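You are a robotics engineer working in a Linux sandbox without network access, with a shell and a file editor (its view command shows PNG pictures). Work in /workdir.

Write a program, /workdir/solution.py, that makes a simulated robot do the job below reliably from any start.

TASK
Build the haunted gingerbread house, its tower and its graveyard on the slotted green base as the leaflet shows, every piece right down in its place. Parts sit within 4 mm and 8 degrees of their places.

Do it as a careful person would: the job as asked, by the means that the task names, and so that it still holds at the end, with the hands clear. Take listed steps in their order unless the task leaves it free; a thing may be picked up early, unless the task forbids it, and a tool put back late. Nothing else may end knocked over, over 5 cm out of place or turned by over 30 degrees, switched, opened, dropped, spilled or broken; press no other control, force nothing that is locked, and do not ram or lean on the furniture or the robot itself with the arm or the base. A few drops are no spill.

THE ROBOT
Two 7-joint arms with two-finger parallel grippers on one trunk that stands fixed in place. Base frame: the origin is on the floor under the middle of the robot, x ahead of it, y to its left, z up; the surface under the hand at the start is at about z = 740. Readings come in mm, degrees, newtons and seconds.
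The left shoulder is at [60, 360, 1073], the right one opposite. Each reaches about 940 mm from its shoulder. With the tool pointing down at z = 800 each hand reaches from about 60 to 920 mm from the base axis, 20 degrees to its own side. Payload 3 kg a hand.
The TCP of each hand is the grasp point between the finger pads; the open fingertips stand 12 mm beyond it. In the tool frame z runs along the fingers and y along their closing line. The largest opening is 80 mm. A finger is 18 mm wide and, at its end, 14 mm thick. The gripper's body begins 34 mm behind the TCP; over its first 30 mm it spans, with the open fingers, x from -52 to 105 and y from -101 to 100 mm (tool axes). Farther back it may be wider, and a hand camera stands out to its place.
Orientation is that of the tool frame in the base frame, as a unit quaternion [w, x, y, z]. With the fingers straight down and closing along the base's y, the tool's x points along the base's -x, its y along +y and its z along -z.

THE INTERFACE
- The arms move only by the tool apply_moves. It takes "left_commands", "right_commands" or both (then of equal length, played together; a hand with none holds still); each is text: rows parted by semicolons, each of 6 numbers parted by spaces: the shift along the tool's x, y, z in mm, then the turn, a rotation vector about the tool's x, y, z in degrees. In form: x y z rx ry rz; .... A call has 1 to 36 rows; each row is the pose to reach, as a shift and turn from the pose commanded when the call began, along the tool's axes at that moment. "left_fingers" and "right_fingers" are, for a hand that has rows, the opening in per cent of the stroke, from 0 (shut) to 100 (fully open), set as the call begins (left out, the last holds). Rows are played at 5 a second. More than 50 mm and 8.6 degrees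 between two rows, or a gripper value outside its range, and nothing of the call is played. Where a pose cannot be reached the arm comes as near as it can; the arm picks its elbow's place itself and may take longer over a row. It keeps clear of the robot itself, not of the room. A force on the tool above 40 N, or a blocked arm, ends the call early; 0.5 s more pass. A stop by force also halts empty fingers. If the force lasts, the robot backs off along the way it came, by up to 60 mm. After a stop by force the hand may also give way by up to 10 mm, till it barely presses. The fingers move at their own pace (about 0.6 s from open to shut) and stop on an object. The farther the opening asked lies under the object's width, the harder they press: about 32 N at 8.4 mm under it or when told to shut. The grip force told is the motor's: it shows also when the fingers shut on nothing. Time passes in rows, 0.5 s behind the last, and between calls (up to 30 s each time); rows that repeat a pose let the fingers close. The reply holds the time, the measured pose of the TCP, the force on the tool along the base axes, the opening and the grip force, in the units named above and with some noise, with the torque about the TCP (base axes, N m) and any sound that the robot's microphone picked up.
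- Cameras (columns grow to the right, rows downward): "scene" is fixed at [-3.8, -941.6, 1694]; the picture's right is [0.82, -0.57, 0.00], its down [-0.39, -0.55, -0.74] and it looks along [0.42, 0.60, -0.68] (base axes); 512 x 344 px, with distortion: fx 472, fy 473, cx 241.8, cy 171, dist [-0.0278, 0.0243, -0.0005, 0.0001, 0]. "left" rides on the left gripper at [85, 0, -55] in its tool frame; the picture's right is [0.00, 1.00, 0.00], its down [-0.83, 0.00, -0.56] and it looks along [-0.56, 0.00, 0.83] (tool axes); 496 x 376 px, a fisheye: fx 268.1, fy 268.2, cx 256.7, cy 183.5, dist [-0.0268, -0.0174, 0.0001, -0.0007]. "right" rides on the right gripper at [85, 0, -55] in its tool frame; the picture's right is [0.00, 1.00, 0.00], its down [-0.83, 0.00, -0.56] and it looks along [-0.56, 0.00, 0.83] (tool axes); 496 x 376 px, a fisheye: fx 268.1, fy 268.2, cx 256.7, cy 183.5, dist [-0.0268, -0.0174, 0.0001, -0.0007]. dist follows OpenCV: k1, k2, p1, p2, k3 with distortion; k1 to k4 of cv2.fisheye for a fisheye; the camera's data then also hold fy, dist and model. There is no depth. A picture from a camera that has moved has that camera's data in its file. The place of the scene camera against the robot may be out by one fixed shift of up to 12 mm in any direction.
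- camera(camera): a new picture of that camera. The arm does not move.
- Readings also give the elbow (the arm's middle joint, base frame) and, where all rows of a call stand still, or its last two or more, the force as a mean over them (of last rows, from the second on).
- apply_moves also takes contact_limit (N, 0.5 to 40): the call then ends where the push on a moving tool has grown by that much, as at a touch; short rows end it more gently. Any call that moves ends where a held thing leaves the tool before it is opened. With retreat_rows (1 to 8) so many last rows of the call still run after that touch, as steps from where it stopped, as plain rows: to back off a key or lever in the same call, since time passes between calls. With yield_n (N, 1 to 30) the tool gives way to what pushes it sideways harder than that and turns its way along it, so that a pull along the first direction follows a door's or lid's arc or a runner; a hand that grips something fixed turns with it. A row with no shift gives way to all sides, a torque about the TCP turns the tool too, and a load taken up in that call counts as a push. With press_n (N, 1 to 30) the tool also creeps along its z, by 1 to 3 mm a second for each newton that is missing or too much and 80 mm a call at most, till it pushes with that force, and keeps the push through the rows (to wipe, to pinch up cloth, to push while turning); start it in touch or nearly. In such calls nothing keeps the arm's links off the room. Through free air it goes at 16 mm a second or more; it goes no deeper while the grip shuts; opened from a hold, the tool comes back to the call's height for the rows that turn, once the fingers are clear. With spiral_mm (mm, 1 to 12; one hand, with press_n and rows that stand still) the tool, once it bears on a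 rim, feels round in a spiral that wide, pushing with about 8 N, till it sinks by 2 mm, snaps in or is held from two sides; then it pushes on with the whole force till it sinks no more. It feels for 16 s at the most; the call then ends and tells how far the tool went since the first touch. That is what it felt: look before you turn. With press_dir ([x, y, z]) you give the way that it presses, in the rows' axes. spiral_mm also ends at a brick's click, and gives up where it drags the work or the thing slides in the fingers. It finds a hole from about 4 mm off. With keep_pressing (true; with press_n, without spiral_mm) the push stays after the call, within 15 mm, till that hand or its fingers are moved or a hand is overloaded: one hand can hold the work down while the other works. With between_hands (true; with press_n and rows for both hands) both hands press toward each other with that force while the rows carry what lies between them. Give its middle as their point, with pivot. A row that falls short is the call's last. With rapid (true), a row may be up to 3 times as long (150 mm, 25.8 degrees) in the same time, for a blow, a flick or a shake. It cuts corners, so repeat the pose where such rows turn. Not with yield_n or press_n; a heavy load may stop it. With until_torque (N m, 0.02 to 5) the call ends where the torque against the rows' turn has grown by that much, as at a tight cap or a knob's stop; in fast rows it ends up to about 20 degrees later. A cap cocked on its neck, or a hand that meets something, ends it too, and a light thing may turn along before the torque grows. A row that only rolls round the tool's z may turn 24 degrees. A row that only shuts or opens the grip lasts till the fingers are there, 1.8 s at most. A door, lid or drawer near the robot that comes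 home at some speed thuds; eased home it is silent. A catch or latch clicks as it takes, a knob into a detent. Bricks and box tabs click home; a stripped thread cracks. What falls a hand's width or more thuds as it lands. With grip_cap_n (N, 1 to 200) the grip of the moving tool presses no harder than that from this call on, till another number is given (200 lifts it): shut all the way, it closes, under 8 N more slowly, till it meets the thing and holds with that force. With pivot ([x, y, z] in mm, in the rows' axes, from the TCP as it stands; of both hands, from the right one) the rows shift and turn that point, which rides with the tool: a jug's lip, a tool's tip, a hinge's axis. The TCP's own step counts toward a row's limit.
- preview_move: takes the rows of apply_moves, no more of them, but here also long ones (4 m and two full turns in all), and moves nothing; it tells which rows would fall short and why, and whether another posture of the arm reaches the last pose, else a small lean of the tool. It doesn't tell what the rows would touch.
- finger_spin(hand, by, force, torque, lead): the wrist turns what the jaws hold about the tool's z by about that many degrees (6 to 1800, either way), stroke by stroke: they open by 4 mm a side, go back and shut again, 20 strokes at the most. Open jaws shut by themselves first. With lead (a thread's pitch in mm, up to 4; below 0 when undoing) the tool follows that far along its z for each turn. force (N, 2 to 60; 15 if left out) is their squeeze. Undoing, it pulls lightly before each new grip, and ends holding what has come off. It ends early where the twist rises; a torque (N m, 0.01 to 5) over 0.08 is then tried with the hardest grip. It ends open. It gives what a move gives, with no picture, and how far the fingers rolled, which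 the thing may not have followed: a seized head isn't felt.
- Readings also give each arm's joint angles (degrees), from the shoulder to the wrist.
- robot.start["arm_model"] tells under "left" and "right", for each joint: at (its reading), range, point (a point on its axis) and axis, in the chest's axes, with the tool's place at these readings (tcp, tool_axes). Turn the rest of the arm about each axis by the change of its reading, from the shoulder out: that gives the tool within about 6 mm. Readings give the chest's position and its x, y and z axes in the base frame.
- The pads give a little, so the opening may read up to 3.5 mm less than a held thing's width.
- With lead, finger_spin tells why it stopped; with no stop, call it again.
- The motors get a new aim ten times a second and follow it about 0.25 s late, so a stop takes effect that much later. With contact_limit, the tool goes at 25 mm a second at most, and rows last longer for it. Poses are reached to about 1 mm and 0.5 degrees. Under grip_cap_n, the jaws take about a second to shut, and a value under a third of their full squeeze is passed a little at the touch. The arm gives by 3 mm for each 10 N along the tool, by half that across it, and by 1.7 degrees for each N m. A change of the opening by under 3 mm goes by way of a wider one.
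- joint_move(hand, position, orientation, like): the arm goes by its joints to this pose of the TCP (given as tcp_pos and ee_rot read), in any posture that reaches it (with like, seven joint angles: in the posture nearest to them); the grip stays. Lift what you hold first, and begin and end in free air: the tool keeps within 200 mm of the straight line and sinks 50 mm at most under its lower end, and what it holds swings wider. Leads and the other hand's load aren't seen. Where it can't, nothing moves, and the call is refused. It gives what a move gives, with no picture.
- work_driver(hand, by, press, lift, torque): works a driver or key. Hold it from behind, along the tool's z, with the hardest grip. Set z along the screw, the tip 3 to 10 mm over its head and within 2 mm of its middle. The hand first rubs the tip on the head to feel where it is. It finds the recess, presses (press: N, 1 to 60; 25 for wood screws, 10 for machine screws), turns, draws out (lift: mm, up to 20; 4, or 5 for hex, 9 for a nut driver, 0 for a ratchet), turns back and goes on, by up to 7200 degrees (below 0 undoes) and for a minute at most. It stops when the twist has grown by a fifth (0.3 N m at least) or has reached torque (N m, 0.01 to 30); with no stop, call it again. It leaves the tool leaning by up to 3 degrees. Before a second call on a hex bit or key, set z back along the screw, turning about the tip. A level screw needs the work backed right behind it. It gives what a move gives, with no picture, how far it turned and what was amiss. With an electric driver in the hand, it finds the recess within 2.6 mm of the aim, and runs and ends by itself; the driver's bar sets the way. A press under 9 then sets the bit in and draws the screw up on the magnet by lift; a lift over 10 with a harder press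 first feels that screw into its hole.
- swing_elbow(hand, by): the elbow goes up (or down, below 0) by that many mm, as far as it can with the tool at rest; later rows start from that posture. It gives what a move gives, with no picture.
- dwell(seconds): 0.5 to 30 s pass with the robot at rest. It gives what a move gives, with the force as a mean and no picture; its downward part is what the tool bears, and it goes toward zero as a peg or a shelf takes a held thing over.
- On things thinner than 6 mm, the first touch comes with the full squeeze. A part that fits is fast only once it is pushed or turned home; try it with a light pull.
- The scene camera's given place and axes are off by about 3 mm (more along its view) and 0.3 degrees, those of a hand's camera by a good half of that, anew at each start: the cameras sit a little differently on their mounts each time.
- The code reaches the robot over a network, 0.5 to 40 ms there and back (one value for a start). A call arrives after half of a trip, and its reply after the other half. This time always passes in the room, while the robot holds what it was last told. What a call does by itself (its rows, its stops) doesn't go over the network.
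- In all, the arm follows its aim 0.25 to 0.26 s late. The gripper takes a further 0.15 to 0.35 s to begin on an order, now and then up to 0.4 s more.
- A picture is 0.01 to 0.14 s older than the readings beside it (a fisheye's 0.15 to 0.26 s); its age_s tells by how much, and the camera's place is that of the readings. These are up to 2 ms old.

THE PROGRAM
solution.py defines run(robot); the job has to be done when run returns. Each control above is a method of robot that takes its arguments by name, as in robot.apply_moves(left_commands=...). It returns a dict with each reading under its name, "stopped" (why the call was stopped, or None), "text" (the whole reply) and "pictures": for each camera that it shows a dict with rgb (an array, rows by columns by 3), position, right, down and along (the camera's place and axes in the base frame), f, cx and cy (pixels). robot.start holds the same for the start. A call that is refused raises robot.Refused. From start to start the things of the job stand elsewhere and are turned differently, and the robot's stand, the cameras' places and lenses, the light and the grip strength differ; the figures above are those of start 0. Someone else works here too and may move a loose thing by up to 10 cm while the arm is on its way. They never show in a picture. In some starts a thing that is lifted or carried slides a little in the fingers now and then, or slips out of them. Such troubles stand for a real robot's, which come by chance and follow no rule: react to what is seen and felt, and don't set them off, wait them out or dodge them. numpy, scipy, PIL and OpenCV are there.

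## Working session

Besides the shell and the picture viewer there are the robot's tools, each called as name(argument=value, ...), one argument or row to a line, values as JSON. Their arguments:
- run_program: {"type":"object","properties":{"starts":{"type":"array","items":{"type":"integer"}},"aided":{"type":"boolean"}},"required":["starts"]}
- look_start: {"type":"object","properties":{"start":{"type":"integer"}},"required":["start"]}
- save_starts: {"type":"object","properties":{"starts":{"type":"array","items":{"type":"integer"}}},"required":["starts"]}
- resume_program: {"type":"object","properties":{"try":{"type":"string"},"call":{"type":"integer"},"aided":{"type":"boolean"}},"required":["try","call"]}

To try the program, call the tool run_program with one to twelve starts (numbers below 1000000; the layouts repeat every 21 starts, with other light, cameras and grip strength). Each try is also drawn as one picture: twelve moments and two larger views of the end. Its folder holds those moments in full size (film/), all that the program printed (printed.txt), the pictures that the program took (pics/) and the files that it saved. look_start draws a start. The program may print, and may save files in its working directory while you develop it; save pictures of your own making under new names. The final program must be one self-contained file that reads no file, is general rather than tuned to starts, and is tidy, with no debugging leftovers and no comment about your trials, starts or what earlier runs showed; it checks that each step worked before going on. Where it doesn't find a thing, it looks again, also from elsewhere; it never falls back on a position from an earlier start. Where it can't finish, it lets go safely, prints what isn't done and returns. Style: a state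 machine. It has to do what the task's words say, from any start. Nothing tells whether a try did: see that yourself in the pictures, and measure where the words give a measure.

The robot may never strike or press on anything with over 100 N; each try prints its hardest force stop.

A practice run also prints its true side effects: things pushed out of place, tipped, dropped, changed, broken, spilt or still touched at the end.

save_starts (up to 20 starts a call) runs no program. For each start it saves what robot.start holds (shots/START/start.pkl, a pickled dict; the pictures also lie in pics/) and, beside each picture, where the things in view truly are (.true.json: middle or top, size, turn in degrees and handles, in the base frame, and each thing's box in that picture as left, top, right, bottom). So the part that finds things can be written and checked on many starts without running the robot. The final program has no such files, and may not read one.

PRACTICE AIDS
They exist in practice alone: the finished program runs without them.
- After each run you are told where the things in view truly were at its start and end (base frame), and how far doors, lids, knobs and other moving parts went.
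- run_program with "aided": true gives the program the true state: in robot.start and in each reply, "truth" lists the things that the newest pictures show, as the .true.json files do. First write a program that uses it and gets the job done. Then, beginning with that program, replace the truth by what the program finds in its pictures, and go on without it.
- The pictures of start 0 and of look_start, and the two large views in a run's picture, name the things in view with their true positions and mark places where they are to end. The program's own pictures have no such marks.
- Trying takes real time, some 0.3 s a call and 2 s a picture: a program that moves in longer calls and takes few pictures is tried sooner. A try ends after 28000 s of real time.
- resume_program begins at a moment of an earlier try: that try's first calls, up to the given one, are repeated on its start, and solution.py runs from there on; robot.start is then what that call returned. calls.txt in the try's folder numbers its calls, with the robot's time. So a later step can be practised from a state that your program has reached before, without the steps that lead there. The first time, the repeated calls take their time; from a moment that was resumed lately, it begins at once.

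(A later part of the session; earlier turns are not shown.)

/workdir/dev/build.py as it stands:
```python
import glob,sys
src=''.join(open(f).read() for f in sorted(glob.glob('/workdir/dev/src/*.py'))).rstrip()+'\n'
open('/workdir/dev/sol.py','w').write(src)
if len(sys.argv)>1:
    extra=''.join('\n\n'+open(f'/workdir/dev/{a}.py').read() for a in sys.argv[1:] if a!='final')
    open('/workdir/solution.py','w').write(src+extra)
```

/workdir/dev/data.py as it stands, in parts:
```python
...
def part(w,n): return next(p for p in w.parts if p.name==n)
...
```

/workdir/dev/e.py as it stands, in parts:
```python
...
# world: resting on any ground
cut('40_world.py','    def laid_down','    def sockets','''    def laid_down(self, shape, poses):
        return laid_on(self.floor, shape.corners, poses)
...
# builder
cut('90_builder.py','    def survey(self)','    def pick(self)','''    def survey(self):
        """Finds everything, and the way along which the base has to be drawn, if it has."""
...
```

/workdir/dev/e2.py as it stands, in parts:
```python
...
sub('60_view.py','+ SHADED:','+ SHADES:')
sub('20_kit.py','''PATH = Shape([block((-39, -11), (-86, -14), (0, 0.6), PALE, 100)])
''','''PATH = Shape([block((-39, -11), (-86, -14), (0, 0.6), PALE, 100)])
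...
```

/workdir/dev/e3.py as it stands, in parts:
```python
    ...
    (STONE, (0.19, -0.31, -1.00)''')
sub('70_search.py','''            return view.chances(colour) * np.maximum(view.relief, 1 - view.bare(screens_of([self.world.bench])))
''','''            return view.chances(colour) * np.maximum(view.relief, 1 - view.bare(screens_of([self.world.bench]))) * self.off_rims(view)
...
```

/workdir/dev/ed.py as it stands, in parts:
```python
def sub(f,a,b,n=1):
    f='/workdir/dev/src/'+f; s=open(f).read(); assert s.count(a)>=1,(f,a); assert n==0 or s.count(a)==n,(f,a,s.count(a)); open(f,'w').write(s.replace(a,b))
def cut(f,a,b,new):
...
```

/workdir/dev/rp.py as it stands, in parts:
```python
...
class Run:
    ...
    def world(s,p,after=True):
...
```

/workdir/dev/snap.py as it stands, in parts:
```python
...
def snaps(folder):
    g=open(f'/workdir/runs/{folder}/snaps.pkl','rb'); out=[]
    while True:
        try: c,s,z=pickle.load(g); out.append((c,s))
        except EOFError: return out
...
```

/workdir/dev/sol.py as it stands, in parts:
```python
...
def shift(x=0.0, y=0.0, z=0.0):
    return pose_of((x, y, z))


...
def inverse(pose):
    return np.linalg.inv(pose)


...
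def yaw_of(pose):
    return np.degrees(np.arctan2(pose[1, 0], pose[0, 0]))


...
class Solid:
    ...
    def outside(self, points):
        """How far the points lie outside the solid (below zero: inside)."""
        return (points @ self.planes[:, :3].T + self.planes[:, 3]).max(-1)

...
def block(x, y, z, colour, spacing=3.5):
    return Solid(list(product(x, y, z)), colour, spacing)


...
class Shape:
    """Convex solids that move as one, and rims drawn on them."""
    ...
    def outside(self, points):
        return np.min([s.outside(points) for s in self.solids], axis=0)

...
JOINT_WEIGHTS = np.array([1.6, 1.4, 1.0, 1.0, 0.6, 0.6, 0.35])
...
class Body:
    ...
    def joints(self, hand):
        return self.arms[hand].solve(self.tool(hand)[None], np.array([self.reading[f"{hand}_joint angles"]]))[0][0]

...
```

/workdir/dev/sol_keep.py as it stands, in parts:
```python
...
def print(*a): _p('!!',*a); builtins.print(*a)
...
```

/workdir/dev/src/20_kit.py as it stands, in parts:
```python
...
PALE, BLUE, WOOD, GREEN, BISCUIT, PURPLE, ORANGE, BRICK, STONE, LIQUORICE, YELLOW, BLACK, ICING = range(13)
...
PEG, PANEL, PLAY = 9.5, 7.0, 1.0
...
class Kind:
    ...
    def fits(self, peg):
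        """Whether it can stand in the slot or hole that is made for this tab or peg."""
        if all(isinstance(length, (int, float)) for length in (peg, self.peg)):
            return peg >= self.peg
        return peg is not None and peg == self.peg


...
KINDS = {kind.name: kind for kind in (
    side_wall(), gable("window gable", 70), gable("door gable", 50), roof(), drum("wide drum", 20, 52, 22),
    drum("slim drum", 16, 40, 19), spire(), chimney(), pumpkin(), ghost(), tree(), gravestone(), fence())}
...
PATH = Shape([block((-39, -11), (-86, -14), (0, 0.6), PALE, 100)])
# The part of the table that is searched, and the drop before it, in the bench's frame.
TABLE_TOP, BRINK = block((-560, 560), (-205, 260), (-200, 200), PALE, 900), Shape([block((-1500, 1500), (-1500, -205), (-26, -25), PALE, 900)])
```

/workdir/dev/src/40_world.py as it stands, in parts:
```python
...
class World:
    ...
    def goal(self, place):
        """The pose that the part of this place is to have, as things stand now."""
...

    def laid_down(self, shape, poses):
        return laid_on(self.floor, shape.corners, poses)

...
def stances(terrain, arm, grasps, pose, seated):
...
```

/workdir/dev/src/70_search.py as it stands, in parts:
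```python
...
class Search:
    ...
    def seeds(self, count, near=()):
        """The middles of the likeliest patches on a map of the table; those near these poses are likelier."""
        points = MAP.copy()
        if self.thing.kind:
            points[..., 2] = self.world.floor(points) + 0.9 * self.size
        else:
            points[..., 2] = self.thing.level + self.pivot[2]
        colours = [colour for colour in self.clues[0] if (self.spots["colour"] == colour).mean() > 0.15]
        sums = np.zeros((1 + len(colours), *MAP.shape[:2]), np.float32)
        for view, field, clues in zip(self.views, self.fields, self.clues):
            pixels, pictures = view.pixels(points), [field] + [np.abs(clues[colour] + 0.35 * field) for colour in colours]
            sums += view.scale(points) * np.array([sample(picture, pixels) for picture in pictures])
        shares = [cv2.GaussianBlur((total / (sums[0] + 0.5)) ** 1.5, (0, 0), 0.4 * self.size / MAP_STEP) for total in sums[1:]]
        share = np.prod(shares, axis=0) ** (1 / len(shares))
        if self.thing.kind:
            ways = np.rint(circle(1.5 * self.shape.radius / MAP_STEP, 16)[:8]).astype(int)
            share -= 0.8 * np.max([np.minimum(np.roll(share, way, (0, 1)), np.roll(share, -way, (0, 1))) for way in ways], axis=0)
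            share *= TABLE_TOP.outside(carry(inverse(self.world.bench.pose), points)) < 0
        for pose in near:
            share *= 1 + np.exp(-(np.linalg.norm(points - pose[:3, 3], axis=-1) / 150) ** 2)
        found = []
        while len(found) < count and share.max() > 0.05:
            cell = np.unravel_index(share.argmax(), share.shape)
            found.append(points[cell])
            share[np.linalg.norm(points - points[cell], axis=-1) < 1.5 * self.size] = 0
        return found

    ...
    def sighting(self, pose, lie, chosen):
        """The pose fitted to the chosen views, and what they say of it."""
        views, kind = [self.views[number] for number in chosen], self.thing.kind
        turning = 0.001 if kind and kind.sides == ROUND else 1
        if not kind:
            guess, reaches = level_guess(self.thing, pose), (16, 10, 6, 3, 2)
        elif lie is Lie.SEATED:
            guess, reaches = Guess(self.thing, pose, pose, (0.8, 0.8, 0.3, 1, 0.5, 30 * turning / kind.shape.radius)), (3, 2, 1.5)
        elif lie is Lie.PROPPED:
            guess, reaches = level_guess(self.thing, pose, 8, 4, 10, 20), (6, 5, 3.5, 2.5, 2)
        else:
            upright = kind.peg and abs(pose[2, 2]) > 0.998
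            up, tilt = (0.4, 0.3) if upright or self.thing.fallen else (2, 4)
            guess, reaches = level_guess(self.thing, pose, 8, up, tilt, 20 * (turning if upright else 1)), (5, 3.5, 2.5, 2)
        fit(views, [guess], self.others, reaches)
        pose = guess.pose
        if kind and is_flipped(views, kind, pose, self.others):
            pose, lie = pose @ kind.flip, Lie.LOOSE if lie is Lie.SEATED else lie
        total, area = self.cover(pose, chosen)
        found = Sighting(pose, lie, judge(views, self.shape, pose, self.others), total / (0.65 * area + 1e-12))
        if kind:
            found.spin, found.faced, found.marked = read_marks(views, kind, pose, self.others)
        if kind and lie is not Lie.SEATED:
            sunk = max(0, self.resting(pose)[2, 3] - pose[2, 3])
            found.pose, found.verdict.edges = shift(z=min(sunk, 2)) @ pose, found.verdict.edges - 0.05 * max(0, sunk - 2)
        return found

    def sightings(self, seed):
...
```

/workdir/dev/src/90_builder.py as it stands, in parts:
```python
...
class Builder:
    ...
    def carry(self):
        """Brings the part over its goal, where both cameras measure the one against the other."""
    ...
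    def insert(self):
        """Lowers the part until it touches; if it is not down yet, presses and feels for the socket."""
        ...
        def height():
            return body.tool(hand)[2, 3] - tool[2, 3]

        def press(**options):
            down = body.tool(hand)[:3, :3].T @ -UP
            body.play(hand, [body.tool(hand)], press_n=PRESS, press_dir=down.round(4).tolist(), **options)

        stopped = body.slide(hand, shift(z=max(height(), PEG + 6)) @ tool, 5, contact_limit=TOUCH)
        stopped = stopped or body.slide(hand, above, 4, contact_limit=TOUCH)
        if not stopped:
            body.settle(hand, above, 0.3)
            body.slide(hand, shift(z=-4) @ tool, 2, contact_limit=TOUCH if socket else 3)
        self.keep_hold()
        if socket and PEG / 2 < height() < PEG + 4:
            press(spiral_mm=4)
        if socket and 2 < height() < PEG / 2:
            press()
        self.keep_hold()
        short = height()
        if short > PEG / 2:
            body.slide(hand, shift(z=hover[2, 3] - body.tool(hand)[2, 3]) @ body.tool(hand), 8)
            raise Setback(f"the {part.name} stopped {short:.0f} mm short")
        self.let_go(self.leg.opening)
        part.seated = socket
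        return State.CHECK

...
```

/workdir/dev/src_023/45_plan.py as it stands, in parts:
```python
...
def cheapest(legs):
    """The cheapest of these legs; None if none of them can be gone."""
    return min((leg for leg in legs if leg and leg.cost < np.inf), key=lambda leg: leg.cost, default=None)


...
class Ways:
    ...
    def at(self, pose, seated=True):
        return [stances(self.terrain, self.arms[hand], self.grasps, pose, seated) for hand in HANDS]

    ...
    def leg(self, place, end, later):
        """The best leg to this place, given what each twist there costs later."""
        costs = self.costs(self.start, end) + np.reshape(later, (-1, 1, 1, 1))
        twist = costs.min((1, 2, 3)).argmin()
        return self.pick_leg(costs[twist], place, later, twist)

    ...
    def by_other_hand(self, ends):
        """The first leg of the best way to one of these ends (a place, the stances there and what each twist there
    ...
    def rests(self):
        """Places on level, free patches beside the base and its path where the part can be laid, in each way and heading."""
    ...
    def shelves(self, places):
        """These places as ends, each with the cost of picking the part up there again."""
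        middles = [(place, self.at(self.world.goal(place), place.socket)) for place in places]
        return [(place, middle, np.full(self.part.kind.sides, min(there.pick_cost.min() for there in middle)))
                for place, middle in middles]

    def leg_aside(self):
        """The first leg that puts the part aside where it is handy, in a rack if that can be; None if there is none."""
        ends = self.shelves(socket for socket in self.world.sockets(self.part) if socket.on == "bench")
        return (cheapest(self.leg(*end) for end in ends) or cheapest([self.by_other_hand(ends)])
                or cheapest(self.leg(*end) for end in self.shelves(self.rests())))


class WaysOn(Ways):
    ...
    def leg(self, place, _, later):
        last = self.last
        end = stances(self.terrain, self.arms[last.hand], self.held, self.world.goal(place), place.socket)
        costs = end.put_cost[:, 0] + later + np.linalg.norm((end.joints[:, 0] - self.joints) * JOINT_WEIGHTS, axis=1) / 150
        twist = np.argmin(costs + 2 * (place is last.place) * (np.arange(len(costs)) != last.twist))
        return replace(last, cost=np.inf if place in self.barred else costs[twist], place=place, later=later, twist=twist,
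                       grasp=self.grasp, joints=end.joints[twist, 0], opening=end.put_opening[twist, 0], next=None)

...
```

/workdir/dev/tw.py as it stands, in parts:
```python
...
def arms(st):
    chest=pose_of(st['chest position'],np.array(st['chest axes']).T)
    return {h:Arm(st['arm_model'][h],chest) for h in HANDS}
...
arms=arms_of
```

```bash
cd /workdir/dev; export OMP_NUM_THREADS=1; cat > /tmp/e1.py <<'E'
import sys; sys.path.insert(0,'/workdir/dev')
from ed import *
sub('45_plan.py','''        last = self.last
        end = stances(self.terrain, self.arms[last.hand], self.held, self.world.goal(place), place.socket)
        costs = end.put_cost[:, 0] + later + np.linalg.norm((end.joints[:, 0] - self.joints) * JOINT_WEIGHTS, axis=1) / 150
''','''        """The leg to this place. If the fingers would touch down before the part, it is let go a little high."""
        last = self.last
        for rise in (0, 3.5):
            end = stances(self.terrain, self.arms[last.hand], self.held, shift(z=rise) @ self.world.goal(place), place.socket)
            if np.isfinite(end.put_cost[:, 0] + later).any():
                break
        costs = end.put_cost[:, 0] + later + np.linalg.norm((end.joints[:, 0] - self.joints) * JOINT_WEIGHTS, axis=1) / 150
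''')
sub('45_plan.py','''        return (cheapest(self.leg(*end) for end in ends) or cheapest([self.by_other_hand(ends)])
                or cheapest(self.leg(*end) for end in self.shelves(self.rests())))
''','''        return (cheapest(self.leg(*end) for end in ends) or cheapest([self.part.stopovers < 6 and self.by_other_hand(ends)])
                or cheapest(self.leg(*end) for end in self.shelves(self.rests())))
''')
sub('20_kit.py','''        """Whether it can stand in the slot or hole that is made for this tab or peg."""
        if all(isinstance(length, (int, float)) for length in (peg, self.peg)):
            return peg >= self.peg
''','''        """Whether it can stand, on its shoulders, in the slot or hole that is made for this tab or peg."""
        if all(isinstance(length, (int, float)) for length in (peg, self.peg)):
            return self.peg <= peg < np.ptp(self.shape.corners[self.shape.corners[:, 2] < 1, 0])
''')
sub('90_builder.py','''        if socket and PEG / 2 < height() < PEG + 4:
            press(spiral_mm=4)
        if socket and 2 < height() < PEG / 2:
            press()
''','''        for low, high, options in ((2, PEG + 4, {}), (PEG / 2, PEG + 4, {"spiral_mm": 4}), (2, PEG / 2, {})):
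            if socket and low < height() < high:
                press(**options)
''')
sub('70_search.py','''            found.pose, found.verdict.edges = shift(z=min(sunk, 2)) @ pose, found.verdict.edges - 0.05 * max(0, sunk - 2)
''','''            found.pose, found.verdict.edges = shift(z=min(sunk, 2)) @ pose, found.verdict.edges - 0.05 * max(0, sunk - 2)
            found.verdict.edges *= self.world.is_open_table(carry(pose, self.pivot))
''')
sub('70_search.py','''            share *= TABLE_TOP.outside(carry(inverse(self.world.bench.pose), points)) < 0
''','''            share *= self.world.is_open_table(points)
''')
sub('40_world.py','''    def laid_down(self, shape, poses):
''','''    def is_open_table(self, points):
        """Which points are over the table where a part can lie, so not on, under or behind the leaflet."""
        over = TABLE_TOP.outside(carry(inverse(self.bench.pose), points)) < 0
        return over & (self.leaflet.pose is None or LEAFLET_SHADE.outside(carry(inverse(self.leaflet.pose), points)) > 0)

    def laid_down(self, shape, poses):
''')
sub('20_kit.py','''# The part of the table that is searched, and the drop before it, in the bench's frame.
TABLE_TOP, BRINK = block((-560, 560), (-205, 260), (-200, 200), PALE, 900), Shape([block((-1500, 1500), (-1500, -205), (-26, -25), PALE, 900)])
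''','''# The part of the table that is searched and the drop before it, in the bench's frame, and what the leaflet covers, in its own.
TABLE_TOP = block((-560, 560), (-205, 260), (-200, 200), PALE, 900)
BRINK = Shape([block((-1500, 1500), (-1500, -205), (-26, -25), PALE, 900)])
LEAFLET_SHADE = block((-210, 210), (0, 400), (-50, 400), PALE, 900)
''')
E
python /tmp/e1.py; python build.py hooks; cat > /tmp/h3.py <<'E'
import sys; sys.path.insert(0,'/workdir/dev')
from snap import *
for k in KINDS.values():
    print(k.name,[q.name for q in KINDS.values() if k.fits(q.peg)])
for f in ('023_start109','023_start117','023_start121','023_start124','023_start125','023_start113','023_start118'):
    S=snaps(f); b=at(f,*S[1]); w=b.world
    d=inverse(w.bench.pose)@w.leaflet.pose
    print(f,d[:3,3].round(),round(yaw_of(d)))
E
python /tmp/h3.py; tail -n2 /tmp/pa.txt /tmp/pb.txt | cut -c1-200; cat p2m.py
```

```text
side wall ['side wall', 'door gable', 'fence']
window gable ['window gable']
door gable ['window gable', 'door gable', 'fence']
roof []
wide drum ['wide drum', 'slim drum', 'spire', 'pumpkin', 'ghost']
slim drum ['wide drum', 'slim drum', 'spire', 'pumpkin', 'ghost']
spire ['wide drum', 'slim drum', 'spire', 'pumpkin', 'ghost']
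chimney ['chimney']
pumpkin ['wide drum', 'slim drum', 'spire', 'pumpkin', 'ghost']
ghost ['wide drum', 'slim drum', 'spire', 'pumpkin', 'ghost']
tree ['tree']
gravestone ['tree', 'gravestone']
fence ['window gable', 'fence']
023_start109 [-52. 266. -24.] -9
023_start117 [ 29. 222. -24.] 6
023_start121 [ 50. 228. -24.] -2
023_start124 [116. 248. -24.] -3
023_start125 [-131.  243.  -24.] -14
023_start113 [-68. 246. -24.] 2
023_start118 [-45. 261. -24.] 11
==> /tmp/pa.txt <==
9 43s shut wide:l2 grav:r5
10 44s grav:r7

==> /tmp/pb.txt <==
19 32s BASE [  0. -30.] yaw -90 11s grav:r5
20 48s pump:r10,air[260,-100,90]a120,l3 grav:r5
from mc import *
def aside(w,A,p):
    l=Ways(w,A,p).leg_aside(); b=Fake(w,A); o=''
    while l and l.place.on=='air':
        b.loads[l.hand]=l.part,inverse(l.grasp); b.j[l.hand]=l.joints; l=WaysOn(b,l,[]).leg_aside()
        if l and l.next: p.pose=w.goal(l.place); p.stopovers+=1; l=l.next; o+='air,'
    return o+do(w,l)+('' if l.place.socket else 'lie') if l else 'NONE'
for s in map(int,sys.argv[1:]):
    w=world(s); A=arms(start(s)); t0=time.time(); out=[]
    path=w.path=base_path(w,A)
    if path:
        g=path[-1]; sw=swept_parts(w)
        out.append(f"BASE {carry(inverse(w.bench.pose),g[:3,3]).round()[:2]} yaw {yaw_of(g):.0f} {time.time()-t0:.0f}s")
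        for p in sw:
            out.append('early '+aside(w,A,p))
        w.put_ground(w.base,g); w.path=[]
    for _ in range(6):
        for p in shut_in(w,A):
            l=aside(w,A,p); out.append('shut '+l)
            if l!='NONE': break
        else: break
    for pl in w.places:
        c=chain(w,A,pl)
        if pl.part is None: p=w.spare_parts(pl.kind)[0]; p.pose=w.goal(pl); p.seated=True; pl.part=p
        if len(c)>1 or not c[0][1:].isdigit() or int(c[0][1:])>4: out.append(pl.kind[:4]+':'+','.join(c))
    print(s,f'{time.time()-t0:.0f}s',' '.join(out),flush=True)
```

```bash
cd /workdir/dev; export OMP_NUM_THREADS=1; (python p2m.py 3 12 > /tmp/pa.txt 2>&1 &  python p2m.py 13 4 > /tmp/pb.txt 2>&1; wait); cat /tmp/pa.txt /tmp/pb.txt | cut -c1-250; python build.py hooks; ls -la /workdir/solution.py
```

```text
3 63s BASE [ -0. -81.] yaw -90 12s early chim:r0 early pump:r0 ghos:r10,air[-260,-100,90]a97,l1 tree:l11,air[-260,-100,140]a110,air[-260,-100,140]a90,l1 grav:r8>bench,r5
12 49s spir:r6,air[260,-100,140]a133,l1 pump:r9>bench,r4 grav:l8>bench,l5
13 73s slim:r7,air[260,-100,90]a105,l0 spir:r5 pump:r7>bench,r3 ghos:r6>bench,l3 grav:l9>bench,l5
4 43s shut spir:r3 shut pump:r1 grav:r5
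-rw-r--r-- 1 agent agent 153321 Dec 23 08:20 /workdir/solution.py
```

run_program(
  starts=[150,151,159,160,166,163,155,167],
)

```text
start 150: the program ran to its end; ended at 1267 s after 566 calls; force stops 0; side effects: hh side on the floor; picture: runs/026_start150/film.png
truly, at the start (base frame, mm): slotted garden base middle [800.0, -47.0, 760.0], turned 3.0 degrees; door gable middle [790.0, 123.0, 813.0], turned -90.0 degrees; window gable middle [880.0, 123.0, 813.0], turned -90.0 degrees; side wall middle [735.0, 123.0, 789.0], turned -90.0 degrees; side wall middle [790.0, 228.0, 789.0], turned -90.0 degrees; biscuit tree middle [880.0, 228.0, 805.0], turned -90.0 degrees; fence middle [680.0, 123.0, 775.0], turned -90.0 degrees; fence middle [735.0, 228.0, 775.0], turned -90.0 degrees; gravestone middle [668.0, -287.0, 778.0], turned -90.0 degrees; gravestone middle [668.0, -345.0, 778.0], turned -90.0 degrees; gravestone middle [668.0, -403.0, 778.0], turned -90.0 degrees; chocolate roof middle [816.0, -518.0, 783.0], turned 97.0 degrees; chimney middle [769.0, -210.0, 769.0], turned -126.0 degrees; wide tower drum middle [940.0, -236.0, 783.0], turned 133.0 degrees; slim tower drum middle [715.0, -522.0, 756.0], turned -180.0 degrees; spire middle [854.0, -247.0, 781.0], turned 153.0 degrees
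truly, at the end (base frame, mm): slotted garden base middle [659.0, -90.0, 760.0], turned -56.0 degrees; door gable middle [790.0, 122.0, 813.0], turned -90.0 degrees; window gable middle [880.0, 122.0, 813.0], turned -90.0 degrees; side wall middle [403.0, 32.0, 3.0], turned 138.0 degrees; side wall middle [693.0, -87.0, 793.0], turned -146.0 degrees; biscuit tree middle [880.0, 227.0, 805.0], turned -90.0 degrees; fence middle [679.0, 122.0, 775.0], turned -90.0 degrees; fence middle [735.0, 227.0, 775.0], turned -90.0 degrees; gravestone middle [668.0, -288.0, 778.0], turned -90.0 degrees; gravestone middle [668.0, -346.0, 778.0], turned -90.0 degrees; gravestone middle [668.0, -404.0, 778.0], turned -90.0 degrees; chocolate roof middle [816.0, -518.0, 783.0], turned 98.0 degrees; chimney middle [719.0, -427.0, 773.0], turned -90.0 degrees; wide tower drum middle [940.0, -236.0, 783.0], turned 133.0 degrees; slim tower drum middle [715.0, -522.0, 756.0], turned -180.0 degrees; spire middle [854.0, -248.0, 781.0], turned 153.0 degrees
draw: the base did not go all the way: stopped in row 16 (right hand): the held thing left the tool; the commanded pose is now the measured one
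pick: the fingers did not close on the side wall
draw: the base did not go all the way: stopped in row 19 (right hand): the held thing left the tool; the commanded pose is now the measured one
carry: the left arm was stopped on its way: stopped in row 21 (left hand): the held thing left the tool; the commanded pose is now the measured one
not done: step 2, side wall
not done: step 2, window gable
not done: step 3, door gable
not done: step 4, roof
not done: step 5, wide drum
not done: step 5, slim drum
not done: step 6, spire
not done: step 6, chimney
not done: step 7, pumpkin
not done: step 7, ghost
not done: step 7, tree
not done: step 8, gravestone
not done: step 8, gravestone
not done: step 8, gravestone
not done: step 9, fence
not done: step 9, fence
sim 1267 s, real 1594 s, cpu 344 s, mem 436 MB

start 151: the program ran to its end; ended at 1322 s after 706 calls; force stops 0; side effects: none; picture: runs/026_start151/film.png
truly, at the start (base frame, mm): slotted garden base middle [730.0, -42.0, 760.0], turned -90.0 degrees; door gable middle [740.0, 173.0, 813.0], turned -90.0 degrees; window gable middle [830.0, 173.0, 813.0], turned -90.0 degrees; side wall middle [685.0, 173.0, 789.0], turned -90.0 degrees; side wall middle [740.0, 278.0, 789.0], turned -90.0 degrees; biscuit tree middle [830.0, 278.0, 805.0], turned -90.0 degrees; fence middle [630.0, 173.0, 775.0], turned -90.0 degrees; fence middle [685.0, 278.0, 775.0], turned -90.0 degrees; gravestone middle [618.0, -237.0, 778.0], turned -90.0 degrees; gravestone middle [618.0, -295.0, 778.0], turned -90.0 degrees; gravestone middle [618.0, -353.0, 778.0], turned -90.0 degrees; chocolate roof middle [900.0, -339.0, 783.0], turned 28.0 degrees; chimney middle [692.0, -428.0, 769.0], turned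 -126.0 degrees; wide tower drum middle [583.0, -161.0, 783.0], turned 174.0 degrees; slim tower drum middle [570.0, -324.0, 777.0], turned -92.0 degrees; spire middle [884.0, -98.0, 781.0], turned -24.0 degrees
truly, at the end (base frame, mm): slotted garden base middle [730.0, -42.0, 760.0], turned -90.0 degrees; door gable middle [725.0, -17.0, 817.0], turned -90.0 degrees; window gable middle [795.0, -17.0, 817.0], turned -90.0 degrees; side wall middle [760.0, -59.0, 793.0], turned 0.0 degrees; biscuit tree middle [770.0, 68.0, 809.0], turned -90.0 degrees; fence middle [654.0, -112.0, 779.0], turned 90.0 degrees; fence middle [654.0, 49.0, 779.0], turned 90.0 degrees; gravestone middle [694.0, -73.0, 782.0], turned -89.0 degrees; gravestone middle [694.0, -150.0, 782.0], turned 90.0 degrees; gravestone middle [694.0, -111.0, 782.0], turned -90.0 degrees; chocolate roof middle [760.0, -17.0, 858.0], turned 90.0 degrees; chimney middle [760.0, -16.0, 903.0], turned 90.0 degrees; wide tower drum middle [772.0, -113.0, 790.0], turned 89.0 degrees; slim tower drum middle [773.0, -112.0, 836.0], turned -179.0 degrees; spire middle [773.0, -113.0, 880.0], turned -85.0 degrees; meringue ghost middle [696.0, 66.0, 784.0], turned -88.0 degrees
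sim 1322 s, real 1689 s, cpu 213 s, mem 393 MB

start 159: the program ran to its end; ended at 1267 s after 710 calls; force stops 0; side effects: none; picture: runs/026_start159/film.png
truly, at the start (base frame, mm): slotted garden base middle [658.0, 6.0, 760.0], turned 78.0 degrees; door gable middle [640.0, 223.0, 813.0], turned -90.0 degrees; window gable middle [730.0, 223.0, 813.0], turned -90.0 degrees; side wall middle [585.0, 223.0, 789.0], turned -90.0 degrees; side wall middle [640.0, 328.0, 789.0], turned -90.0 degrees; biscuit tree middle [730.0, 328.0, 805.0], turned -90.0 degrees; fence middle [530.0, 223.0, 775.0], turned -90.0 degrees; fence middle [585.0, 328.0, 775.0], turned -90.0 degrees; gravestone middle [518.0, -187.0, 778.0], turned -90.0 degrees; gravestone middle [518.0, -245.0, 778.0], turned -90.0 degrees; gravestone middle [518.0, -303.0, 778.0], turned -90.0 degrees; chocolate roof middle [728.0, -254.0, 788.0], turned -90.0 degrees; chimney middle [743.0, -355.0, 769.0], turned -130.0 degrees; wide tower drum middle [477.0, -227.0, 783.0], turned 92.0 degrees; slim tower drum middle [494.0, 21.0, 777.0], turned 43.0 degrees; spire middle [641.0, -435.0, 754.0], turned 109.0 degrees
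truly, at the end (base frame, mm): slotted garden base middle [658.0, 6.0, 760.0], turned 78.0 degrees; door gable middle [657.0, -19.0, 817.0], turned -102.0 degrees; window gable middle [590.0, -4.0, 817.0], turned -102.0 degrees; side wall middle [615.0, -52.0, 793.0], turned 168.0 degrees; biscuit tree middle [595.0, -93.0, 809.0], turned -102.0 degrees; fence middle [713.0, -98.0, 779.0], turned 77.0 degrees; fence middle [747.0, 58.0, 779.0], turned -102.0 degrees; chocolate roof middle [623.0, -11.0, 858.0], turned -102.0 degrees; chimney middle [622.0, -11.0, 903.0], turned 167.0 degrees; wide tower drum middle [633.0, 85.0, 790.0], turned 167.0 degrees; slim tower drum middle [633.0, 85.0, 836.0], turned -13.0 degrees; spire middle [633.0, 86.0, 880.0], turned 66.0 degrees; meringue ghost middle [668.0, -106.0, 784.0], turned 74.0 degrees; sugar pumpkin middle [683.0, -67.0, 778.0], turned -30.0 degrees
sim 1267 s, real 1618 s, cpu 204 s, mem 378 MB

start 160: the program ran to its end; ended at 1410 s after 752 calls; force stops 0; side effects: none; picture: runs/026_start160/film.png
truly, at the start (base frame, mm): slotted garden base middle [642.0, -58.0, 760.0], turned -173.0 degrees; door gable middle [690.0, 123.0, 813.0], turned -90.0 degrees; window gable middle [780.0, 123.0, 813.0], turned -90.0 degrees; side wall middle [635.0, 123.0, 789.0], turned -90.0 degrees; side wall middle [690.0, 228.0, 789.0], turned -90.0 degrees; biscuit tree middle [780.0, 228.0, 805.0], turned -90.0 degrees; fence middle [580.0, 123.0, 775.0], turned -90.0 degrees; fence middle [635.0, 228.0, 775.0], turned -90.0 degrees; gravestone middle [568.0, -287.0, 778.0], turned -90.0 degrees; gravestone middle [568.0, -345.0, 778.0], turned -90.0 degrees; gravestone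 middle [568.0, -403.0, 778.0], turned -90.0 degrees; chocolate roof middle [778.0, -326.0, 788.0], turned -93.0 degrees; chimney middle [501.0, -395.0, 757.0], turned -74.0 degrees; wide tower drum middle [789.0, -461.0, 783.0], turned -129.0 degrees; slim tower drum middle [889.0, -299.0, 756.0], turned -93.0 degrees; spire middle [582.0, -556.0, 754.0], turned -70.0 degrees
truly, at the end (base frame, mm): slotted garden base middle [641.0, -59.0, 760.0], turned -173.0 degrees; door gable middle [664.0, -51.0, 817.0], turned 7.0 degrees; window gable middle [673.0, -120.0, 817.0], turned -173.0 degrees; side wall middle [628.0, -91.0, 793.0], turned -82.0 degrees; biscuit tree middle [755.0, -84.0, 809.0], turned -173.0 degrees; fence middle [562.0, 8.0, 779.0], turned -172.0 degrees; fence middle [720.0, 28.0, 779.0], turned 8.0 degrees; gravestone middle [604.0, -27.0, 782.0], turned 8.0 degrees; gravestone middle [566.0, -32.0, 782.0], turned 7.0 degrees; gravestone middle [529.0, -37.0, 782.0], turned -173.0 degrees; chocolate roof middle [668.0, -85.0, 858.0], turned 7.0 degrees; chimney middle [668.0, -85.0, 903.0], turned -82.0 degrees; wide tower drum middle [575.0, -111.0, 790.0], turned 97.0 degrees; slim tower drum middle [574.0, -111.0, 836.0], turned -84.0 degrees; spire middle [574.0, -110.0, 880.0], turned -108.0 degrees; meringue ghost middle [743.0, -12.0, 784.0], turned -174.0 degrees
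sim 1410 s, real 1815 s, cpu 227 s, mem 387 MB

start 166: the program ran to its end; ended at 1158 s after 666 calls; force stops 0; side effects: none; picture: runs/026_start166/film.png
truly, at the start (base frame, mm): slotted garden base middle [710.0, -34.0, 760.0], turned -16.0 degrees; door gable middle [740.0, 173.0, 813.0], turned -90.0 degrees; window gable middle [830.0, 173.0, 813.0], turned -90.0 degrees; side wall middle [685.0, 173.0, 789.0], turned -90.0 degrees; side wall middle [740.0, 278.0, 789.0], turned -90.0 degrees; biscuit tree middle [830.0, 278.0, 805.0], turned -90.0 degrees; fence middle [630.0, 173.0, 775.0], turned -90.0 degrees; fence middle [685.0, 278.0, 775.0], turned -90.0 degrees; gravestone middle [618.0, -237.0, 778.0], turned -90.0 degrees; gravestone middle [618.0, -295.0, 778.0], turned -90.0 degrees; gravestone middle [618.0, -353.0, 778.0], turned -90.0 degrees; chocolate roof middle [858.0, -321.0, 788.0], turned 28.0 degrees; chimney middle [846.0, -189.0, 769.0], turned 33.0 degrees; wide tower drum middle [772.0, -477.0, 760.0], turned 176.0 degrees; slim tower drum middle [541.0, -297.0, 765.0], turned 142.0 degrees; spire middle [692.0, -468.0, 769.0], turned -106.0 degrees
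truly, at the end (base frame, mm): slotted garden base middle [699.0, -44.0, 760.0], turned -89.0 degrees; door gable middle [692.0, -19.0, 817.0], turned -89.0 degrees; window gable middle [763.0, -17.0, 817.0], turned -88.0 degrees; side wall middle [729.0, -59.0, 793.0], turned -179.0 degrees; biscuit tree middle [735.0, 67.0, 809.0], turned -89.0 degrees; fence middle [624.0, -115.0, 779.0], turned -89.0 degrees; fence middle [620.0, 44.0, 779.0], turned 91.0 degrees; gravestone middle [664.0, -76.0, 782.0], turned -88.0 degrees; gravestone middle [665.0, -152.0, 782.0], turned 92.0 degrees; gravestone middle [664.0, -114.0, 782.0], turned -89.0 degrees; chocolate roof middle [728.0, -18.0, 858.0], turned 92.0 degrees; chimney middle [727.0, -19.0, 903.0], turned 92.0 degrees; wide tower drum middle [743.0, -114.0, 790.0], turned 94.0 degrees; slim tower drum middle [744.0, -115.0, 836.0], turned 180.0 degrees; spire middle [744.0, -115.0, 880.0], turned 178.0 degrees; meringue ghost middle [661.0, 64.0, 784.0], turned -90.0 degrees
sim 1158 s, real 1537 s, cpu 170 s, mem 406 MB

start 163: the program ran to its end; ended at 1415 s after 765 calls; force stops 0; side effects: none; picture: runs/026_start163/film.png
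truly, at the start (base frame, mm): slotted garden base middle [786.0, 111.0, 760.0], turned 1.0 degrees; door gable middle [740.0, 273.0, 813.0], turned -90.0 degrees; window gable middle [830.0, 273.0, 813.0], turned -90.0 degrees; side wall middle [685.0, 273.0, 789.0], turned -90.0 degrees; side wall middle [740.0, 378.0, 789.0], turned -90.0 degrees; biscuit tree middle [830.0, 378.0, 805.0], turned -90.0 degrees; fence middle [630.0, 273.0, 775.0], turned -90.0 degrees; fence middle [685.0, 378.0, 775.0], turned -90.0 degrees; gravestone middle [618.0, -137.0, 778.0], turned -90.0 degrees; gravestone middle [618.0, -195.0, 778.0], turned -90.0 degrees; gravestone middle [618.0, -253.0, 778.0], turned -90.0 degrees; chocolate roof middle [872.0, -248.0, 783.0], turned 167.0 degrees; chimney middle [667.0, -386.0, 750.0], turned -108.0 degrees; wide tower drum middle [817.0, -130.0, 783.0], turned -25.0 degrees; slim tower drum middle [770.0, -67.0, 768.0], turned 165.0 degrees; spire middle [566.0, -173.0, 781.0], turned -112.0 degrees
truly, at the end (base frame, mm): slotted garden base middle [696.0, 57.0, 760.0], turned -88.0 degrees; door gable middle [690.0, 82.0, 817.0], turned -88.0 degrees; side wall middle [726.0, 42.0, 793.0], turned 2.0 degrees; side wall middle [724.0, 125.0, 793.0], turned 2.0 degrees; biscuit tree middle [732.0, 169.0, 809.0], turned 91.0 degrees; fence middle [622.0, -16.0, 779.0], turned 92.0 degrees; fence middle [617.0, 144.0, 779.0], turned 92.0 degrees; gravestone middle [663.0, -53.0, 782.0], turned -88.0 degrees; gravestone middle [661.0, 24.0, 782.0], turned 92.0 degrees; gravestone middle [663.0, -14.0, 782.0], turned -88.0 degrees; chocolate roof middle [724.0, 84.0, 858.0], turned -88.0 degrees; chimney middle [724.0,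 83.0, 903.0], turned -88.0 degrees; wide tower drum middle [740.0, -13.0, 790.0], turned -1.0 degrees; slim tower drum middle [741.0, -13.0, 836.0], turned -89.0 degrees; spire middle [741.0, -13.0, 880.0], turned -133.0 degrees; meringue ghost middle [659.0, 164.0, 784.0], turned -87.0 degrees
sim 1415 s, real 1842 s, cpu 245 s, mem 404 MB

start 155: the program ran to its end; ended at 1256 s after 686 calls; force stops 0; side effects: none; picture: runs/026_start155/film.png
truly, at the start (base frame, mm): slotted garden base middle [680.0, 8.0, 760.0], turned -90.0 degrees; door gable middle [690.0, 223.0, 813.0], turned -90.0 degrees; window gable middle [780.0, 223.0, 813.0], turned -90.0 degrees; side wall middle [635.0, 223.0, 789.0], turned -90.0 degrees; side wall middle [690.0, 328.0, 789.0], turned -90.0 degrees; biscuit tree middle [780.0, 328.0, 805.0], turned -90.0 degrees; fence middle [580.0, 223.0, 775.0], turned -90.0 degrees; fence middle [635.0, 328.0, 775.0], turned -90.0 degrees; gravestone middle [568.0, -187.0, 778.0], turned -90.0 degrees; gravestone middle [568.0, -245.0, 778.0], turned -90.0 degrees; gravestone middle [568.0, -303.0, 778.0], turned -90.0 degrees; chocolate roof middle [820.0, -289.0, 783.0], turned 8.0 degrees; chimney middle [532.0, -203.0, 769.0], turned 175.0 degrees; wide tower drum middle [654.0, -404.0, 771.0], turned -165.0 degrees; slim tower drum middle [828.0, -44.0, 777.0], turned -88.0 degrees; spire middle [735.0, -195.0, 781.0], turned 9.0 degrees
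truly, at the end (base frame, mm): slotted garden base middle [681.0, 5.0, 760.0], turned -91.0 degrees; door gable middle [677.0, 31.0, 817.0], turned -91.0 degrees; side wall middle [711.0, -11.0, 793.0], turned -1.0 degrees; biscuit tree middle [723.0, 114.0, 809.0], turned -91.0 degrees; fence middle [607.0, 97.0, 779.0], turned -91.0 degrees; fence middle [604.0, -63.0, 779.0], turned -91.0 degrees; gravestone middle [643.0, -102.0, 782.0], turned 90.0 degrees; gravestone middle [644.0, -26.0, 782.0], turned -91.0 degrees; gravestone middle [644.0, -65.0, 782.0], turned -91.0 degrees; chocolate roof middle [712.0, 30.0, 858.0], turned 89.0 degrees; chimney middle [712.0, 31.0, 903.0], turned -91.0 degrees; wide tower drum middle [722.0, -67.0, 790.0], turned 179.0 degrees; slim tower drum middle [722.0, -66.0, 836.0], turned 179.0 degrees; spire middle [722.0, -66.0, 880.0], turned 88.0 degrees; meringue ghost middle [649.0, 114.0, 784.0], turned -89.0 degrees; sugar pumpkin middle [643.0, 73.0, 778.0], turned 161.0 degrees
sim 1256 s, real 1646 s, cpu 215 s, mem 378 MB

start 167: the program ran to its end; ended at 1051 s after 583 calls; force stops 0; side effects: none; picture: runs/026_start167/film.png
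truly, at the start (base frame, mm): slotted garden base middle [730.0, -42.0, 760.0], turned -90.0 degrees; door gable middle [740.0, 173.0, 813.0], turned -90.0 degrees; window gable middle [830.0, 173.0, 813.0], turned -90.0 degrees; side wall middle [685.0, 173.0, 789.0], turned -90.0 degrees; side wall middle [740.0, 278.0, 789.0], turned -90.0 degrees; biscuit tree middle [830.0, 278.0, 805.0], turned -90.0 degrees; fence middle [630.0, 173.0, 775.0], turned -90.0 degrees; fence middle [685.0, 278.0, 775.0], turned -90.0 degrees; gravestone middle [618.0, -237.0, 778.0], turned -90.0 degrees; gravestone middle [618.0, -295.0, 778.0], turned -90.0 degrees; gravestone middle [618.0, -353.0, 778.0], turned -90.0 degrees; chocolate roof middle [914.0, -339.0, 783.0], turned 161.0 degrees; chimney middle [590.0, -112.0, 769.0], turned -1.0 degrees; wide tower drum middle [889.0, -213.0, 783.0], turned -14.0 degrees; slim tower drum middle [545.0, -218.0, 765.0], turned -137.0 degrees; spire middle [792.0, -328.0, 781.0], turned 59.0 degrees
truly, at the end (base frame, mm): slotted garden base middle [730.0, -42.0, 760.0], turned -90.0 degrees; door gable middle [725.0, -17.0, 817.0], turned -90.0 degrees; window gable middle [795.0, -17.0, 817.0], turned -90.0 degrees; side wall middle [760.0, -58.0, 793.0], turned 0.0 degrees; side wall middle [760.0, 24.0, 793.0], turned 0.0 degrees; biscuit tree middle [770.0, 69.0, 809.0], turned -90.0 degrees; fence middle [654.0, -112.0, 779.0], turned 90.0 degrees; fence middle [654.0, 48.0, 779.0], turned 90.0 degrees; gravestone middle [694.0, -74.0, 782.0], turned -90.0 degrees; gravestone middle [694.0, -150.0, 782.0], turned 90.0 degrees; gravestone middle [694.0, -111.0, 782.0], turned -89.0 degrees; chocolate roof middle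 [760.0, -17.0, 858.0], turned -90.0 degrees; chimney middle [760.0, -17.0, 903.0], turned -180.0 degrees; wide tower drum middle [773.0, -114.0, 790.0], turned 90.0 degrees; slim tower drum middle [773.0, -115.0, 836.0], turned 90.0 degrees; spire middle [773.0, -115.0, 880.0], turned 10.0 degrees
sim 1051 s, real 1429 s, cpu 144 s, mem 384 MB
```

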